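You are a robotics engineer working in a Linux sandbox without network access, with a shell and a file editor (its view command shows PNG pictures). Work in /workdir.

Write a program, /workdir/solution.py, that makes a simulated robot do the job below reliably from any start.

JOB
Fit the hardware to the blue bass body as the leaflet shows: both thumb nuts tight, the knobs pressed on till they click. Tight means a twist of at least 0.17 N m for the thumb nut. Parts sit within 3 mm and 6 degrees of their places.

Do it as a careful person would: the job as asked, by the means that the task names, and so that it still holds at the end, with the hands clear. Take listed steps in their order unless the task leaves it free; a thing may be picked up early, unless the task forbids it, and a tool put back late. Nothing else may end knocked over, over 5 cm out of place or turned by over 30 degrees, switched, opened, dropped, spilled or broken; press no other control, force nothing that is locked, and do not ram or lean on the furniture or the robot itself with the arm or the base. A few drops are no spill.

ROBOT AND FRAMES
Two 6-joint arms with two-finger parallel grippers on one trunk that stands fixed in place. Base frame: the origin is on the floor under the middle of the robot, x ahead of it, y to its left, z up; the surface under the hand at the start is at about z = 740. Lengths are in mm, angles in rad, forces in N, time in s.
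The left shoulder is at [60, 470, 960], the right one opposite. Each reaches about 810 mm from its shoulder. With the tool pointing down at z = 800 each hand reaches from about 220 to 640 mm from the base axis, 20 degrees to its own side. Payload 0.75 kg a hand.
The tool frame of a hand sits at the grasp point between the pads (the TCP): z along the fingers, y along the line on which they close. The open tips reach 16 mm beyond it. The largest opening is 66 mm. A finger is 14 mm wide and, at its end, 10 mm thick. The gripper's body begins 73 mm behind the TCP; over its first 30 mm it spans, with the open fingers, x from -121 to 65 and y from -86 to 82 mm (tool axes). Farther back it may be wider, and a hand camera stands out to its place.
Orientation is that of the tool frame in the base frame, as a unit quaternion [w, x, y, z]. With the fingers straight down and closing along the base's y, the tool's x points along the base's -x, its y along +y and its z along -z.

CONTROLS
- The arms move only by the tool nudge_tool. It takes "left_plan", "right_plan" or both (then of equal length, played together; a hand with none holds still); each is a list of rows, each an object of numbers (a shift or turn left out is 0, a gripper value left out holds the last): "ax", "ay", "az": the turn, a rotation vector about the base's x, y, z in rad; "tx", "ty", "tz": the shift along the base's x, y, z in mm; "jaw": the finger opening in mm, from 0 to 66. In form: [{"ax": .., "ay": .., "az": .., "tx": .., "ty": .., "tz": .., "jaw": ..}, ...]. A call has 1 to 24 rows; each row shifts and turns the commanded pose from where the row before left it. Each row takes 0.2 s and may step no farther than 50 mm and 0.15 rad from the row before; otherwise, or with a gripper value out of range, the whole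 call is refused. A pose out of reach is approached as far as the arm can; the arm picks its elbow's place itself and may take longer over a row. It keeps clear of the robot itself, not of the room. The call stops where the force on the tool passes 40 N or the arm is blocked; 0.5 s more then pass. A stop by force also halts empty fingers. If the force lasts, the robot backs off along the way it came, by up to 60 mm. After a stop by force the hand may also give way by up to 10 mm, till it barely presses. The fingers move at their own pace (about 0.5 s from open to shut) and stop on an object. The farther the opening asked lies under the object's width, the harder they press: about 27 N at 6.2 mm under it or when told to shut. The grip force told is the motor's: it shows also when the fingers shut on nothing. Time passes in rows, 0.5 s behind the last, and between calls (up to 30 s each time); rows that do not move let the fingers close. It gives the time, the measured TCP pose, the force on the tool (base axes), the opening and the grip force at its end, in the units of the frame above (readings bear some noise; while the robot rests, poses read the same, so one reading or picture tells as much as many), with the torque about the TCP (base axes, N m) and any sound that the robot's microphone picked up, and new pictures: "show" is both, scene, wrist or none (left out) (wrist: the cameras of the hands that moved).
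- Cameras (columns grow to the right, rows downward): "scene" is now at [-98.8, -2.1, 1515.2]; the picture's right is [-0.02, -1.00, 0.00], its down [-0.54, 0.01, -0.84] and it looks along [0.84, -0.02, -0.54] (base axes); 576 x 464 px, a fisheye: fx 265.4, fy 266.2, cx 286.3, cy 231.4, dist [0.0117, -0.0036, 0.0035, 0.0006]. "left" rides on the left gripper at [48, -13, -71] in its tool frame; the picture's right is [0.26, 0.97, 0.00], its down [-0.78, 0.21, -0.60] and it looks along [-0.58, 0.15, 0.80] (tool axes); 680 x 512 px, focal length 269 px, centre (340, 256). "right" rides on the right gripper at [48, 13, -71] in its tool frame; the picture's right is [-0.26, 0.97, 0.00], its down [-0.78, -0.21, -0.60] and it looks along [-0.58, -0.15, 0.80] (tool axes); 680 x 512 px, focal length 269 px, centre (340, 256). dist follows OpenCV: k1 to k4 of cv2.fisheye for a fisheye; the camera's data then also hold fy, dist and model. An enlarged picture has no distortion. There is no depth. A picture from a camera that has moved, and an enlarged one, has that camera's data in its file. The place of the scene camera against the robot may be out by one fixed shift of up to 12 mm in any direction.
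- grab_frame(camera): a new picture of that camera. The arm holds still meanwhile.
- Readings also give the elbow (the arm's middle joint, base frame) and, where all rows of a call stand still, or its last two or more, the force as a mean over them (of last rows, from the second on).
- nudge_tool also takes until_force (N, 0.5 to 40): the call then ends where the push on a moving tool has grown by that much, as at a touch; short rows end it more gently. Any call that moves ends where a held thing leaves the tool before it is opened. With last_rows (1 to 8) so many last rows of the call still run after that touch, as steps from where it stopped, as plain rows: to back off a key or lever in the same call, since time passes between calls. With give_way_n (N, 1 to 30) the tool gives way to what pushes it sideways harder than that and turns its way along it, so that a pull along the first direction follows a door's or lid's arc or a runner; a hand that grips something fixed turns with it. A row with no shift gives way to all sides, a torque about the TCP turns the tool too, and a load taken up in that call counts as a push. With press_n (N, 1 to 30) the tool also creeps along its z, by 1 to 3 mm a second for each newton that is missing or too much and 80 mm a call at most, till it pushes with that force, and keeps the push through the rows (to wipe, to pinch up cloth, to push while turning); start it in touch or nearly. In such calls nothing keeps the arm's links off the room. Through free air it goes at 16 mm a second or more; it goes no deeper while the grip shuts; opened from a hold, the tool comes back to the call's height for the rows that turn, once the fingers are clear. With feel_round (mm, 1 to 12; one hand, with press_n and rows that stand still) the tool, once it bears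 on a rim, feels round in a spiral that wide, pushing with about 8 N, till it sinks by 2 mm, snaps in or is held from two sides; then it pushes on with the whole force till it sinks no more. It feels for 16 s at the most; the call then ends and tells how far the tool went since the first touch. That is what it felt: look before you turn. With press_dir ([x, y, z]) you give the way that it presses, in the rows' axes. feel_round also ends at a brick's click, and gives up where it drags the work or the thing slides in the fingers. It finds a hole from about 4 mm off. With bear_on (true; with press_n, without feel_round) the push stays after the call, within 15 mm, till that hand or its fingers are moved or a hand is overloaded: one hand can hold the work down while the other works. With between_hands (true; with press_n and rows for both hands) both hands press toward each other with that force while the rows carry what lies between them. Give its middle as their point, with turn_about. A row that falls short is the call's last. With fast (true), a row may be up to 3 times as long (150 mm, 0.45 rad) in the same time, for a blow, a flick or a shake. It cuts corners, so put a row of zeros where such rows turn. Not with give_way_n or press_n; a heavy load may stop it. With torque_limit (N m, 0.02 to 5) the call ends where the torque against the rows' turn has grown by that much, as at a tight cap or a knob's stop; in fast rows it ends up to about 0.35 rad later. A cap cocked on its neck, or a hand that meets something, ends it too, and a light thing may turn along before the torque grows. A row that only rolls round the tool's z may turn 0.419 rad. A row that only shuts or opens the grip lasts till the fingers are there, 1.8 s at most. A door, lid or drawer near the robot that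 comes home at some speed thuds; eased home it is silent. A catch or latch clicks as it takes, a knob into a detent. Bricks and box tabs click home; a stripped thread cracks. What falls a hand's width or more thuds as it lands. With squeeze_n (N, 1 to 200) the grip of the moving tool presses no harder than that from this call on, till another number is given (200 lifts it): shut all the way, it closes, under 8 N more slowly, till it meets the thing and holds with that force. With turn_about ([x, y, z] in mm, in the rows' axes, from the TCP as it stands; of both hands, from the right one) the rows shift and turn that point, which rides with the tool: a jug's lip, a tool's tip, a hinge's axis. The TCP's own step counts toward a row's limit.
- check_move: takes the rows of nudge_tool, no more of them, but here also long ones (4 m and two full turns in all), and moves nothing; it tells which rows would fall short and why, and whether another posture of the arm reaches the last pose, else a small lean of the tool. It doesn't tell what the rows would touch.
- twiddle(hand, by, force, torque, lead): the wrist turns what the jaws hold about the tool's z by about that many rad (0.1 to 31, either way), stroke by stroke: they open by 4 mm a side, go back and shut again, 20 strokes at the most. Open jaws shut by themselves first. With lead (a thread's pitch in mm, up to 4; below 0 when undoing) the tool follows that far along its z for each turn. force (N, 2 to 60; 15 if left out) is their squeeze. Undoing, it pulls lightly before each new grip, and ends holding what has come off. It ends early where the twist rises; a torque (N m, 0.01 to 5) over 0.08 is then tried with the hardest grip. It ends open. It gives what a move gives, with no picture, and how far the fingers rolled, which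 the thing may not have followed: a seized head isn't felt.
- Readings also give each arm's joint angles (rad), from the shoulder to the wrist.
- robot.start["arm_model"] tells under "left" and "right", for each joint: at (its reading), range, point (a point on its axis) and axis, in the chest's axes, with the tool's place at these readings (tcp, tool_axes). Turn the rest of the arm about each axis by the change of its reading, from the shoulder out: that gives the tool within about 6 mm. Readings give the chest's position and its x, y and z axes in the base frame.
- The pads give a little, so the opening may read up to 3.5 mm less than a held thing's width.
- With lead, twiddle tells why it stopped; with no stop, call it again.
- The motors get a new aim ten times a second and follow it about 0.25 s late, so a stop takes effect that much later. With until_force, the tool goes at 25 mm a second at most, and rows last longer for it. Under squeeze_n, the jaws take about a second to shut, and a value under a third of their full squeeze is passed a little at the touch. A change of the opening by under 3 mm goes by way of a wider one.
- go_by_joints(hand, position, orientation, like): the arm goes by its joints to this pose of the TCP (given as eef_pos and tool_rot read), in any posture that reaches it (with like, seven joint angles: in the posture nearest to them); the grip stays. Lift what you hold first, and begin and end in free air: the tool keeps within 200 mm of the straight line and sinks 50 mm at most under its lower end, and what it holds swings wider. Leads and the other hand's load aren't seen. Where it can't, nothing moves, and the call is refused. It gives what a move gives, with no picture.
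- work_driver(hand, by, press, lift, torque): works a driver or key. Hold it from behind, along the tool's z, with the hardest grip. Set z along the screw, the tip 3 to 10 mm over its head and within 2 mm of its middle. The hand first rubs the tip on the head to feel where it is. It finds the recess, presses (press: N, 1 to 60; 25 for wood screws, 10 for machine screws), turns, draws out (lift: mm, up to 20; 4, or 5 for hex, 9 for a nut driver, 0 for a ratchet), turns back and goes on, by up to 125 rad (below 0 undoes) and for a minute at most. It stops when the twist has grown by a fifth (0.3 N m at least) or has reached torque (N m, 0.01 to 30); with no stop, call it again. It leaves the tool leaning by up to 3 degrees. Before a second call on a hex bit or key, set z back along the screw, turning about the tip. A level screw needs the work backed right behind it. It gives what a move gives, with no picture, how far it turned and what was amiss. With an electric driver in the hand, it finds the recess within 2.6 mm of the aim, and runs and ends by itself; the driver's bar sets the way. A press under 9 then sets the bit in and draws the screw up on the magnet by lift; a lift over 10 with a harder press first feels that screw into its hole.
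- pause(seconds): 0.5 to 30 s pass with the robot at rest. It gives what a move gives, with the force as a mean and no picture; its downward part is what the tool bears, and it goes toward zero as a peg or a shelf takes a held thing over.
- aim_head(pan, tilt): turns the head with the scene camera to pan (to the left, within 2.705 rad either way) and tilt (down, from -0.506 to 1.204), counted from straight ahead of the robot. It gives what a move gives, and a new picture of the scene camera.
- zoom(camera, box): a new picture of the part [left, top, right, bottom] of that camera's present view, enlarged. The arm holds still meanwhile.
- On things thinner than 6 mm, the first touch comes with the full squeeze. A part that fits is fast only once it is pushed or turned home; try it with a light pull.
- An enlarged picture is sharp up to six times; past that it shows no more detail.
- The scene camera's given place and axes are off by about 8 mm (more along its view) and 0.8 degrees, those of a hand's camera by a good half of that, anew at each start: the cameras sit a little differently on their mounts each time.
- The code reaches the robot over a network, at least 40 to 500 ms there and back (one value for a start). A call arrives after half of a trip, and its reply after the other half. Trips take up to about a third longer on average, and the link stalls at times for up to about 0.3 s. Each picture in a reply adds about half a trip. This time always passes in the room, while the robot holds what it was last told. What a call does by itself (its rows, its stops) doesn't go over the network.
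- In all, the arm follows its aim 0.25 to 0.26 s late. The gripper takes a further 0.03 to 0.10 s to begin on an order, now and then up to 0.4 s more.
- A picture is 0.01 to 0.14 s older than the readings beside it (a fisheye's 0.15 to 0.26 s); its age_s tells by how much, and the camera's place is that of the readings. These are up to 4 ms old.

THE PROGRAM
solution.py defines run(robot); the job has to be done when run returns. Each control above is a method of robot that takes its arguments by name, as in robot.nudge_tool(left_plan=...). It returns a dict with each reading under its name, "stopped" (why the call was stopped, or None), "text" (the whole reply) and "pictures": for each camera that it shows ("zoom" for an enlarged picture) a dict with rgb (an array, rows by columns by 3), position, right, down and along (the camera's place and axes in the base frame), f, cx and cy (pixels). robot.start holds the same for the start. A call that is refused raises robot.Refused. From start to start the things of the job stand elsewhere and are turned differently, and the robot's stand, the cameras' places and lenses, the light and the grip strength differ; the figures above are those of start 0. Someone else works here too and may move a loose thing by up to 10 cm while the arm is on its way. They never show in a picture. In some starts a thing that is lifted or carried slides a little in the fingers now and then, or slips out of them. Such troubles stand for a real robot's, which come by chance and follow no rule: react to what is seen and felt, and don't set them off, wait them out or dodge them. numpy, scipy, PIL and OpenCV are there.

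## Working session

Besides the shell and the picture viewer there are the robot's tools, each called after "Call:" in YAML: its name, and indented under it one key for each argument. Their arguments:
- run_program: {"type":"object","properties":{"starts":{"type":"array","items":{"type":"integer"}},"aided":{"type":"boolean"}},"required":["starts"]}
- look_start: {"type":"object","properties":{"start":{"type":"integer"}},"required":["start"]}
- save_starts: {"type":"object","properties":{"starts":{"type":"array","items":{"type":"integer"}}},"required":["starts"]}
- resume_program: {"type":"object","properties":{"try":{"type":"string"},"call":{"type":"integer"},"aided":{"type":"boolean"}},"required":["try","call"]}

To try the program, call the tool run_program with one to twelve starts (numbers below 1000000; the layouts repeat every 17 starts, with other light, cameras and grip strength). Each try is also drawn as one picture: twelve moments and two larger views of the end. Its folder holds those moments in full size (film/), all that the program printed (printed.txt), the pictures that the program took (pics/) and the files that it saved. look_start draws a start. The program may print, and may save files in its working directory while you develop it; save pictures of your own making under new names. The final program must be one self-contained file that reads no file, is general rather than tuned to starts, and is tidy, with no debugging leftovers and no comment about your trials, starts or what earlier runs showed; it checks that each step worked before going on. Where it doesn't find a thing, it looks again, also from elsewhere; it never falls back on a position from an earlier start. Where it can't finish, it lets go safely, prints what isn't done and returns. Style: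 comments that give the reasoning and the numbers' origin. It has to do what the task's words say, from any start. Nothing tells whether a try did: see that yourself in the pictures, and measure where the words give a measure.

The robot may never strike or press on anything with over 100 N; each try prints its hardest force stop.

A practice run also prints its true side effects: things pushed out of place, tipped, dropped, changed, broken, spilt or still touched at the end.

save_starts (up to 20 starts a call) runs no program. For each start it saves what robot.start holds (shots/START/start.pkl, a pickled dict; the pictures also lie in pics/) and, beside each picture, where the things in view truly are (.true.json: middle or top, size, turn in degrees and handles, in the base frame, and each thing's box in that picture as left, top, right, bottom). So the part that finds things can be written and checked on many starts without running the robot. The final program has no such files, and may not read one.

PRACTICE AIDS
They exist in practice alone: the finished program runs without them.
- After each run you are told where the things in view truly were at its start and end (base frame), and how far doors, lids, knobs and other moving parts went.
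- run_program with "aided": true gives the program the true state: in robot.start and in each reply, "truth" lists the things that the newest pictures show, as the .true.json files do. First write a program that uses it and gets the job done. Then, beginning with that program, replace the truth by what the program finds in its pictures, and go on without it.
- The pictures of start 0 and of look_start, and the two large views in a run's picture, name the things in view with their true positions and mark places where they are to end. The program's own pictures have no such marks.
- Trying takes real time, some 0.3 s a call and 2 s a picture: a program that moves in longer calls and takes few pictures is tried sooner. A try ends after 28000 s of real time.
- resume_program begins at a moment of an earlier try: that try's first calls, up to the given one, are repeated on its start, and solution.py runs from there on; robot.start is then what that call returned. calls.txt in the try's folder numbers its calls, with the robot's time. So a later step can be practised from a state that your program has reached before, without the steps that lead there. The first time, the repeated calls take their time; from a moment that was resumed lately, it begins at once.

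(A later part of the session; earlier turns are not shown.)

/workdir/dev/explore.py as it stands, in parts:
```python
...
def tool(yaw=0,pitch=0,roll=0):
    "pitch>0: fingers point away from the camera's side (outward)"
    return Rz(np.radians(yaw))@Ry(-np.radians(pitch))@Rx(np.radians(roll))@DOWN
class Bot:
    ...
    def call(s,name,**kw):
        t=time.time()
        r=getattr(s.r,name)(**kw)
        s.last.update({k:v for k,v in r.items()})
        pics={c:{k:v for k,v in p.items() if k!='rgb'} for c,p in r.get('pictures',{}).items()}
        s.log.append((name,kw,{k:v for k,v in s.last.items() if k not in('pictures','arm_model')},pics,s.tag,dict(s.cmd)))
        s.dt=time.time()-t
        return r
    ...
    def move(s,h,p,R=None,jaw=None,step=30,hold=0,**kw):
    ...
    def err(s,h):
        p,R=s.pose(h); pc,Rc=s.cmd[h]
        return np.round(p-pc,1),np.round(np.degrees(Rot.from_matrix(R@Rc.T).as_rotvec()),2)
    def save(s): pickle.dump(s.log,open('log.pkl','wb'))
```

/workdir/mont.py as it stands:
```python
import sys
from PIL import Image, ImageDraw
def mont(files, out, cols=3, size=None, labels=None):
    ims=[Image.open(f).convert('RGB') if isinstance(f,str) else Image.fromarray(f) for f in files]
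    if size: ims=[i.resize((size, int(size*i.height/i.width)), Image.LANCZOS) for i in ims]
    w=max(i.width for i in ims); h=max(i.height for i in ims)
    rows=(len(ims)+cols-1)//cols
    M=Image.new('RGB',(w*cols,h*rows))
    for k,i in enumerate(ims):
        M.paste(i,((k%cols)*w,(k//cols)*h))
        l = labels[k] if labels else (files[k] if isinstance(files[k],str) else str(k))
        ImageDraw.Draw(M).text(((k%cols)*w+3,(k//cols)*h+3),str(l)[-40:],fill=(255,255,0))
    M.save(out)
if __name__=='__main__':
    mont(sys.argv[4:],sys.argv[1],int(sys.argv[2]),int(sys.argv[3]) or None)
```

View /workdir/pics/m.png

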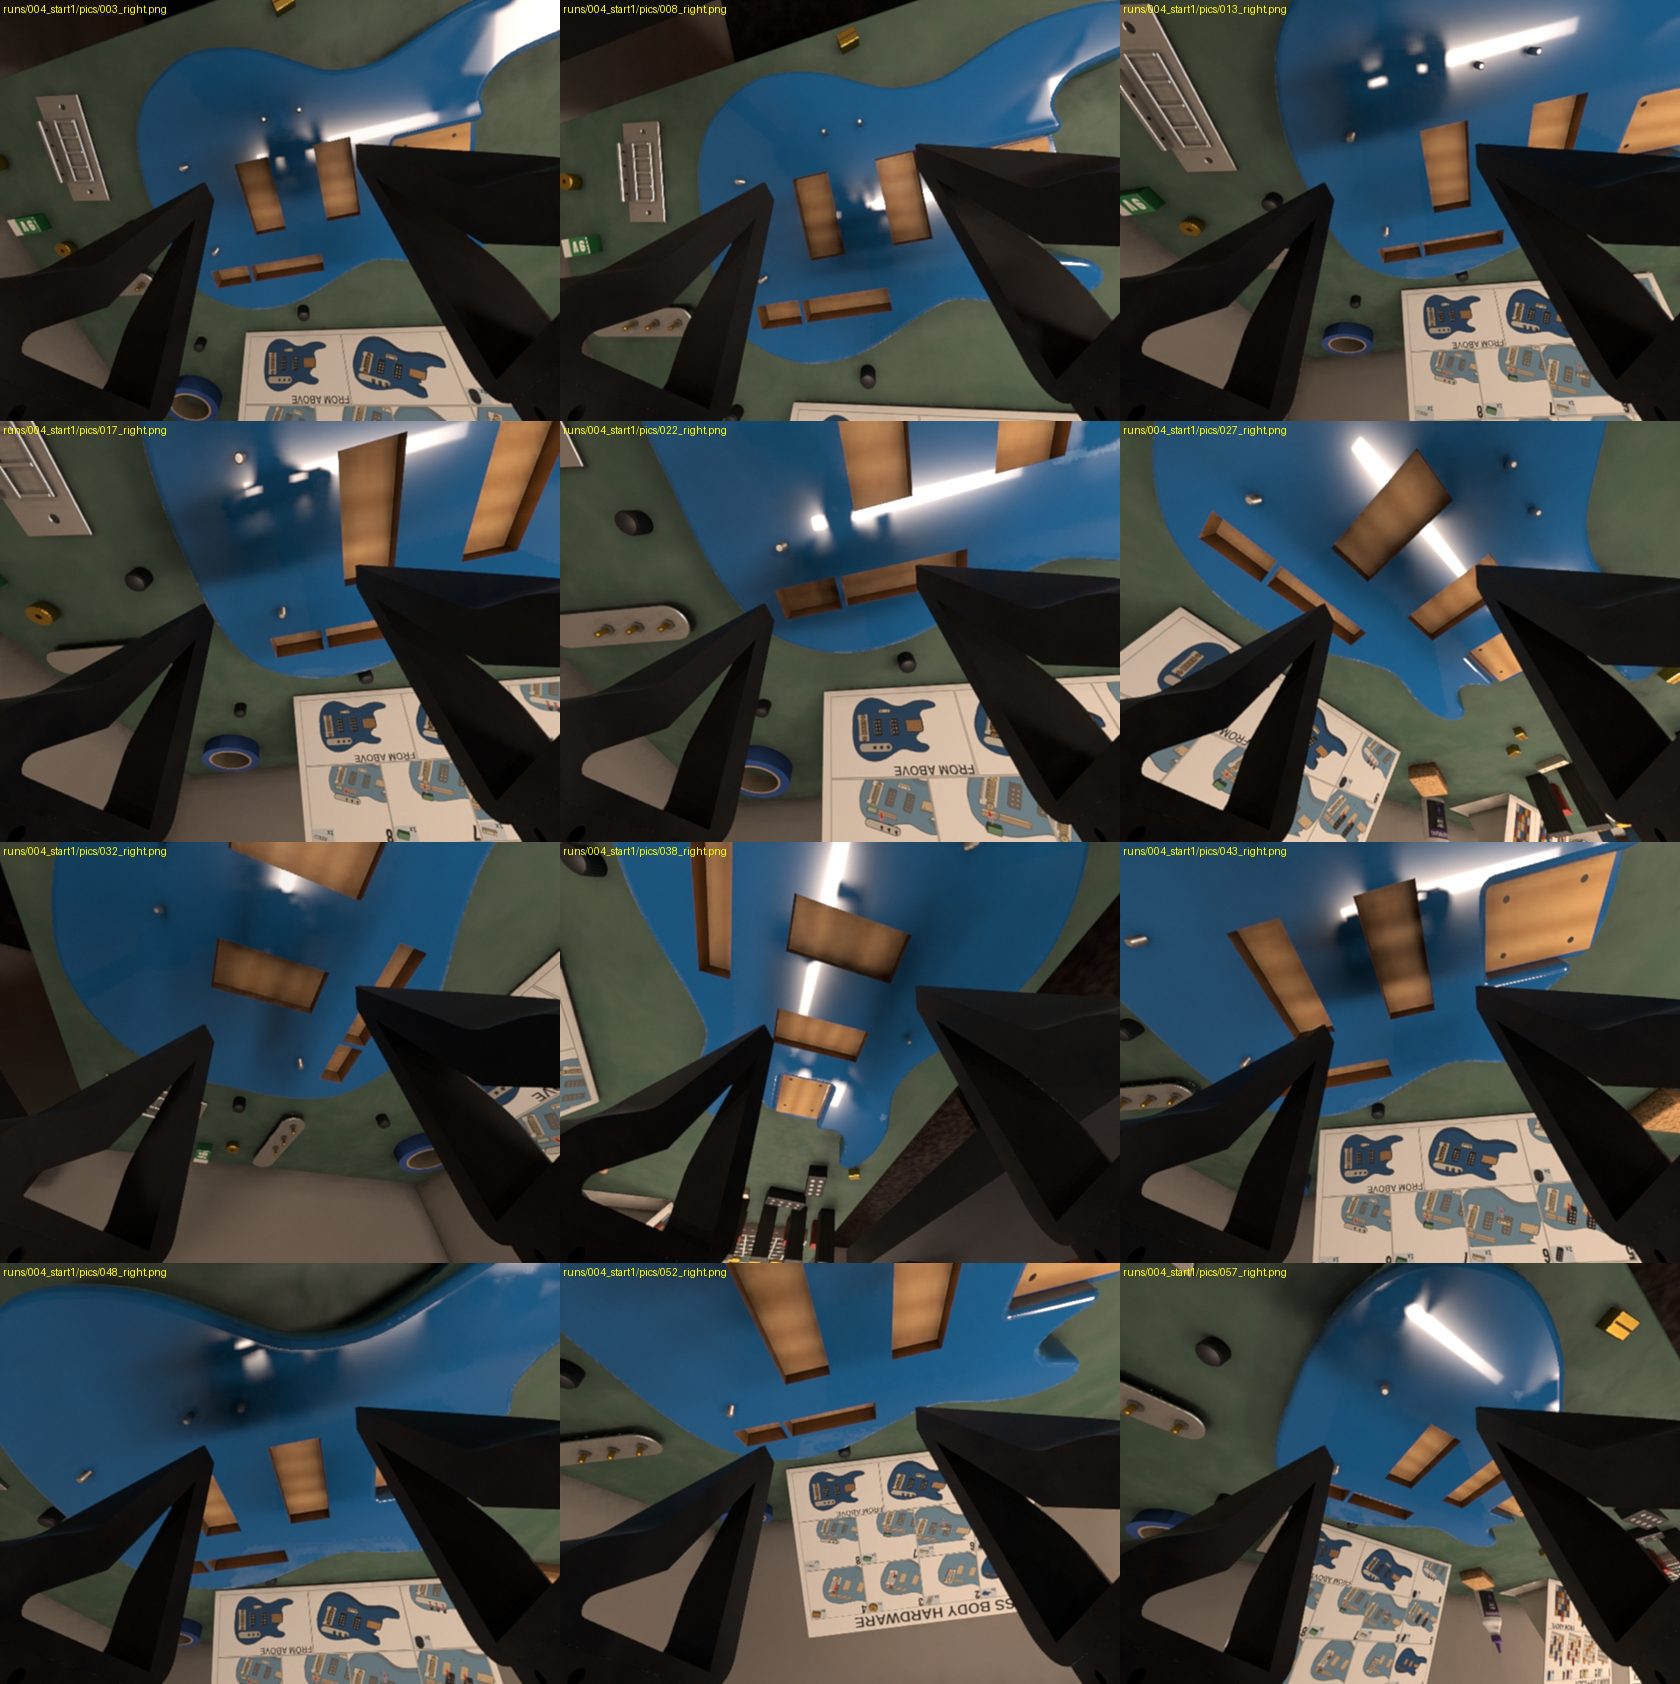

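```bash
cd /workdir; cat >> dev/explore.py <<'E'
CAM={'left':np.array([48.,-13,-71]),'right':np.array([48.,13,-71])}
def proj(c,P):
    d=np.asarray(P,float)-c['position']; z=d@c['along']
    return np.stack([c['cx']+c['f']*(d@c['right'])/z,c['cy']+c['f']*(d@c['down'])/z],-1)
def look(b,h,P,dist,yaw,pitch,size,roll=0,full=True):
    R=tool(yaw,pitch,roll); a=R@(-CAM[h]/np.linalg.norm(CAM[h]))
    p=np.array(P)-a*dist-R@CAM[h]
    b.move(h,p,R,hold=2)
    r=b.call('grab_frame',camera=h); c=r['pictures'][h]
    u=proj(c,P); w=size*c['f']/dist/2
    b.call('zoom',camera=h,box=[int(u[0]-w),int(u[1]-w*.753),int(u[0]+w),int(u[1]+w*.753)])
    print(b.tag,yaw,pitch,b.err(h))
E
cat > solution.py <<'E'
import sys; sys.path.insert(0,'/workdir/dev')
from explore import *
def run(robot):
    b=Bot(robot); h='right'
    b.call('aim_head',pan=0,tilt=0.8)
    b.call('zoom',camera='scene',box=[230,120,400,260])
    b.move(h,(380,-400,950),tool(0,0))
    for tag,P,size,dist,views in [('bridge',(329,-453,745),200,170,[(0,-36),(80,0),(-100,0),(0,0)]),
        ('battery',(408,-581,750),110,150,[(0,-36),(70,0),(-70,0)]),
        ('nut',(458,-546,750),80,150,[(0,-36),(0,10)]),
        ('knob',(447,-422,750),80,150,[(0,-36),(0,10)]),
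        ('plate',(532,-509,750),240,190,[(0,-25),(0,15),(70,10)])]:
        b.tag=tag
        for yaw,pitch in views:
            look(b,h,P,dist,yaw,pitch,size)
    b.move(h,(380,-300,950),tool(0,0))
    for tag,P,size,dist,views in [('stud',(395,-290,790),80,130,[(0,0)]),('pins',(365,-150,785),100,130,[(0,0)]),('cav',(545,-240,780),220,170,[(0,-25),(0,0)])]:
        b.tag=tag
        for yaw,pitch in views:
            look(b,h,P,dist,yaw,pitch,size)
    b.move(h,(380,-300,950),tool(0,0))
    h='left'
    for tag,P,size,dist,views in [('saddle',(514,196,750),80,150,[(0,-20),(0,10),(-80,0)]),
        ('pickup',(359,238,755),150,190,[(0,-36),(0,10)]),
        ('rest',(520,353,750),120,200,[(0,-25),(-70,0)])]:
        b.tag=tag
        for yaw,pitch in views:
            look(b,h,P,dist,yaw,pitch,size)
    b.move('left',(380,200,950),tool(-90,0))
    b.move('right',(380,-200,950),tool(90,0))
    b.call('grab_frame',camera='scene')
    b.call('zoom',camera='scene',box=[140,120,440,340])
    b.save()
E
```

```text
(no output)
```

Call:
run_program:
  starts: [1]
  aided: true

```text
start 1: the program ran to its end; ended at 127 s after 85 calls; force stops 0; side effects: block black tipped; block black was pushed out of place; picture: runs/005_start1/film.png
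truly, at the start (base frame, mm): pickup middle [359.0, 238.0, 752.0], turned -173.0 degrees; pickup middle [407.0, 338.0, 752.0], turned -99.0 degrees; bridge middle [329.0, -453.0, 747.0], turned -102.0 degrees; saddle middle [249.0, -145.0, 747.0], turned -79.0 degrees; saddle middle [290.0, 193.0, 747.0], turned 27.0 degrees; saddle middle [553.0, 247.0, 747.0], turned -156.0 degrees; saddle middle [514.0, 196.0, 747.0], turned -93.0 degrees; block battery middle [408.0, -581.0, 748.0], turned -94.0 degrees; control plate middle [532.0, -509.0, 756.0], turned -97.0 degrees; thumb rest middle [520.0, 353.0, 747.0], turned 10.0 degrees; thumb nut middle [458.0, -546.0, 747.0], turned 108.0 degrees; thumb nut middle [315.0, -572.0, 747.0], turned -13.0 degrees; dome knob middle [646.0, -207.0, 749.0], turned 108.0 degrees; dome knob middle [447.0, -422.0, 749.0], turned 124.0 degrees; bass body middle [439.0, -120.0, 767.0], turned -90.0 degrees; diffuser block middle [362.0, 420.0, 792.0], turned -92.0 degrees
truly, at the end (base frame, mm): pickup middle [359.0, 238.0, 752.0], turned -173.0 degrees; pickup middle [407.0, 338.0, 752.0], turned -99.0 degrees; bridge middle [329.0, -453.0, 747.0], turned -102.0 degrees; saddle middle [249.0, -145.0, 747.0], turned -79.0 degrees; saddle middle [290.0, 193.0, 747.0], turned 27.0 degrees; saddle middle [553.0, 247.0, 747.0], turned -156.0 degrees; saddle middle [514.0, 196.0, 747.0], turned -93.0 degrees; block battery middle [408.0, -581.0, 748.0], turned -94.0 degrees; control plate middle [532.0, -509.0, 756.0], turned -97.0 degrees; thumb rest middle [520.0, 353.0, 747.0], turned 10.0 degrees; thumb nut middle [458.0, -546.0, 747.0], turned 108.0 degrees; thumb nut middle [315.0, -572.0, 747.0], turned -13.0 degrees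; dome knob middle [685.0, -403.0, 749.0], turned -143.0 degrees; dome knob middle [646.0, -207.0, 749.0], turned 108.0 degrees; dome knob middle [447.0, -422.0, 749.0], turned 124.0 degrees; bass body middle [439.0, -120.0, 767.0], turned -90.0 degrees
bridge 0 -36 (array([-4.9, -1.7,  3.2]), array([ 0.69, -0.11, -0.47]))
bridge 80 0 (array([-2.8,  0.1,  4.1]), array([0.89, 1.79, 0.18]))
bridge -100 0 (array([-4.9, -1.5,  5.2]), array([-1.06,  0.01, -0.23]))
bridge 0 0 (array([-2.3, -1.2,  4.3]), array([ 0.69,  0.46, -0.11]))
battery 0 -36 (array([-3.7,  9.6,  4.4]), array([ 0.55,  0.11, -1.26]))
battery 70 0 (array([ 5.1, 20. ,  3.5]), array([ 1.74,  1.92, -0.62]))
battery -70 0 (array([-3.1,  5.1, -0.9]), array([-0.03,  0.16,  3.92]))
nut 0 -36 (array([-4. , -2.3,  3. ]), array([ 0.84,  0.  , -0.75]))
nut 0 10 (array([-4.9, -0.2, -0.3]), array([1.12, 0.94, 0.33]))
knob 0 -36 (array([-3.3, -2. ,  3.4]), array([ 0.55,  0.  , -0.54]))
knob 0 10 (array([-3.6, -3.2, -1.2]), array([ 0.92,  0.82, -0.03]))
plate 0 -25 (array([-5.9,  0.2,  3.1]), array([ 1.04, -0.18, -0.58]))
plate 0 15 (array([-4.1, -0.3, -0.7]), array([1.11, 0.98, 0.38]))
plate 70 10 (array([-4. ,  0.6,  3. ]), array([ 1.13,  1.42, -0.14]))
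stud 0 0 (array([-0.9, -1.2,  7.7]), array([ 0.8 , -0.34, -0.11]))
pins 0 0 (array([-1.4, -5.5,  1.9]), array([ 0.34, -0.11, -0.11]))
cav 0 -25 (array([-3. , -3.3,  4.7]), array([ 0.37, -0.99, -0.43]))
cav 0 0 (array([-8.7, -3.5, -8.2]), array([-0.11,  0.8 ,  0.23]))
saddle 0 -20 (array([-1.7, -1.7,  0.7]), array([0.06, 0.04, 0.34]))
saddle 0 10 (array([ -4.4,   3.1, -11.3]), array([0.34, 0.82, 0.03]))
saddle -80 0 (array([-4.7,  0.3,  1.5]), array([-0.46,  1.59,  0.07]))
pickup 0 -36 (array([-4.2,  1.1, -7.4]), array([0.4 , 0.47, 0.11]))
pickup 0 10 (array([-2.3,  1.9, -2.3]), array([ 0.49,  0.24, -0.3 ]))
rest 0 -25 (array([-2.1, -0.4,  4. ]), array([-0.48, -0.18,  0.46]))
rest -70 0 (array([-6.4, -1.3, -5.9]), array([-0.65,  2.27,  0.04]))
```

```bash
cd /workdir; ls runs/005_start1/pics/*_zoom.png | tr '\n' ' '; Z=($(ls runs/005_start1/pics/*_zoom.png)); python3 mont.py pics/m.png 3 0 ${Z[@]:1:9};  python3 mont.py pics/m2.png 3 0 ${Z[@]:10:9}; python3 mont.py pics/m3.png 3 0 ${Z[@]:19:7} ${Z[0]} ${Z[26]}
```

```text
runs/005_start1/pics/002_zoom.png runs/005_start1/pics/007_zoom.png runs/005_start1/pics/011_zoom.png runs/005_start1/pics/016_zoom.png runs/005_start1/pics/020_zoom.png runs/005_start1/pics/023_zoom.png runs/005_start1/pics/027_zoom.png runs/005_start1/pics/031_zoom.png runs/005_start1/pics/034_zoom.png runs/005_start1/pics/038_zoom.png runs/005_start1/pics/042_zoom.png runs/005_start1/pics/045_zoom.png runs/005_start1/pics/049_zoom.png runs/005_start1/pics/052_zoom.png runs/005_start1/pics/056_zoom.png runs/005_start1/pics/061_zoom.png runs/005_start1/pics/064_zoom.png runs/005_start1/pics/068_zoom.png runs/005_start1/pics/071_zoom.png runs/005_start1/pics/076_zoom.png runs/005_start1/pics/080_zoom.png runs/005_start1/pics/083_zoom.png runs/005_start1/pics/087_zoom.png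 runs/005_start1/pics/091_zoom.png runs/005_start1/pics/094_zoom.png runs/005_start1/pics/098_zoom.png runs/005_start1/pics/103_zoom.png 
```

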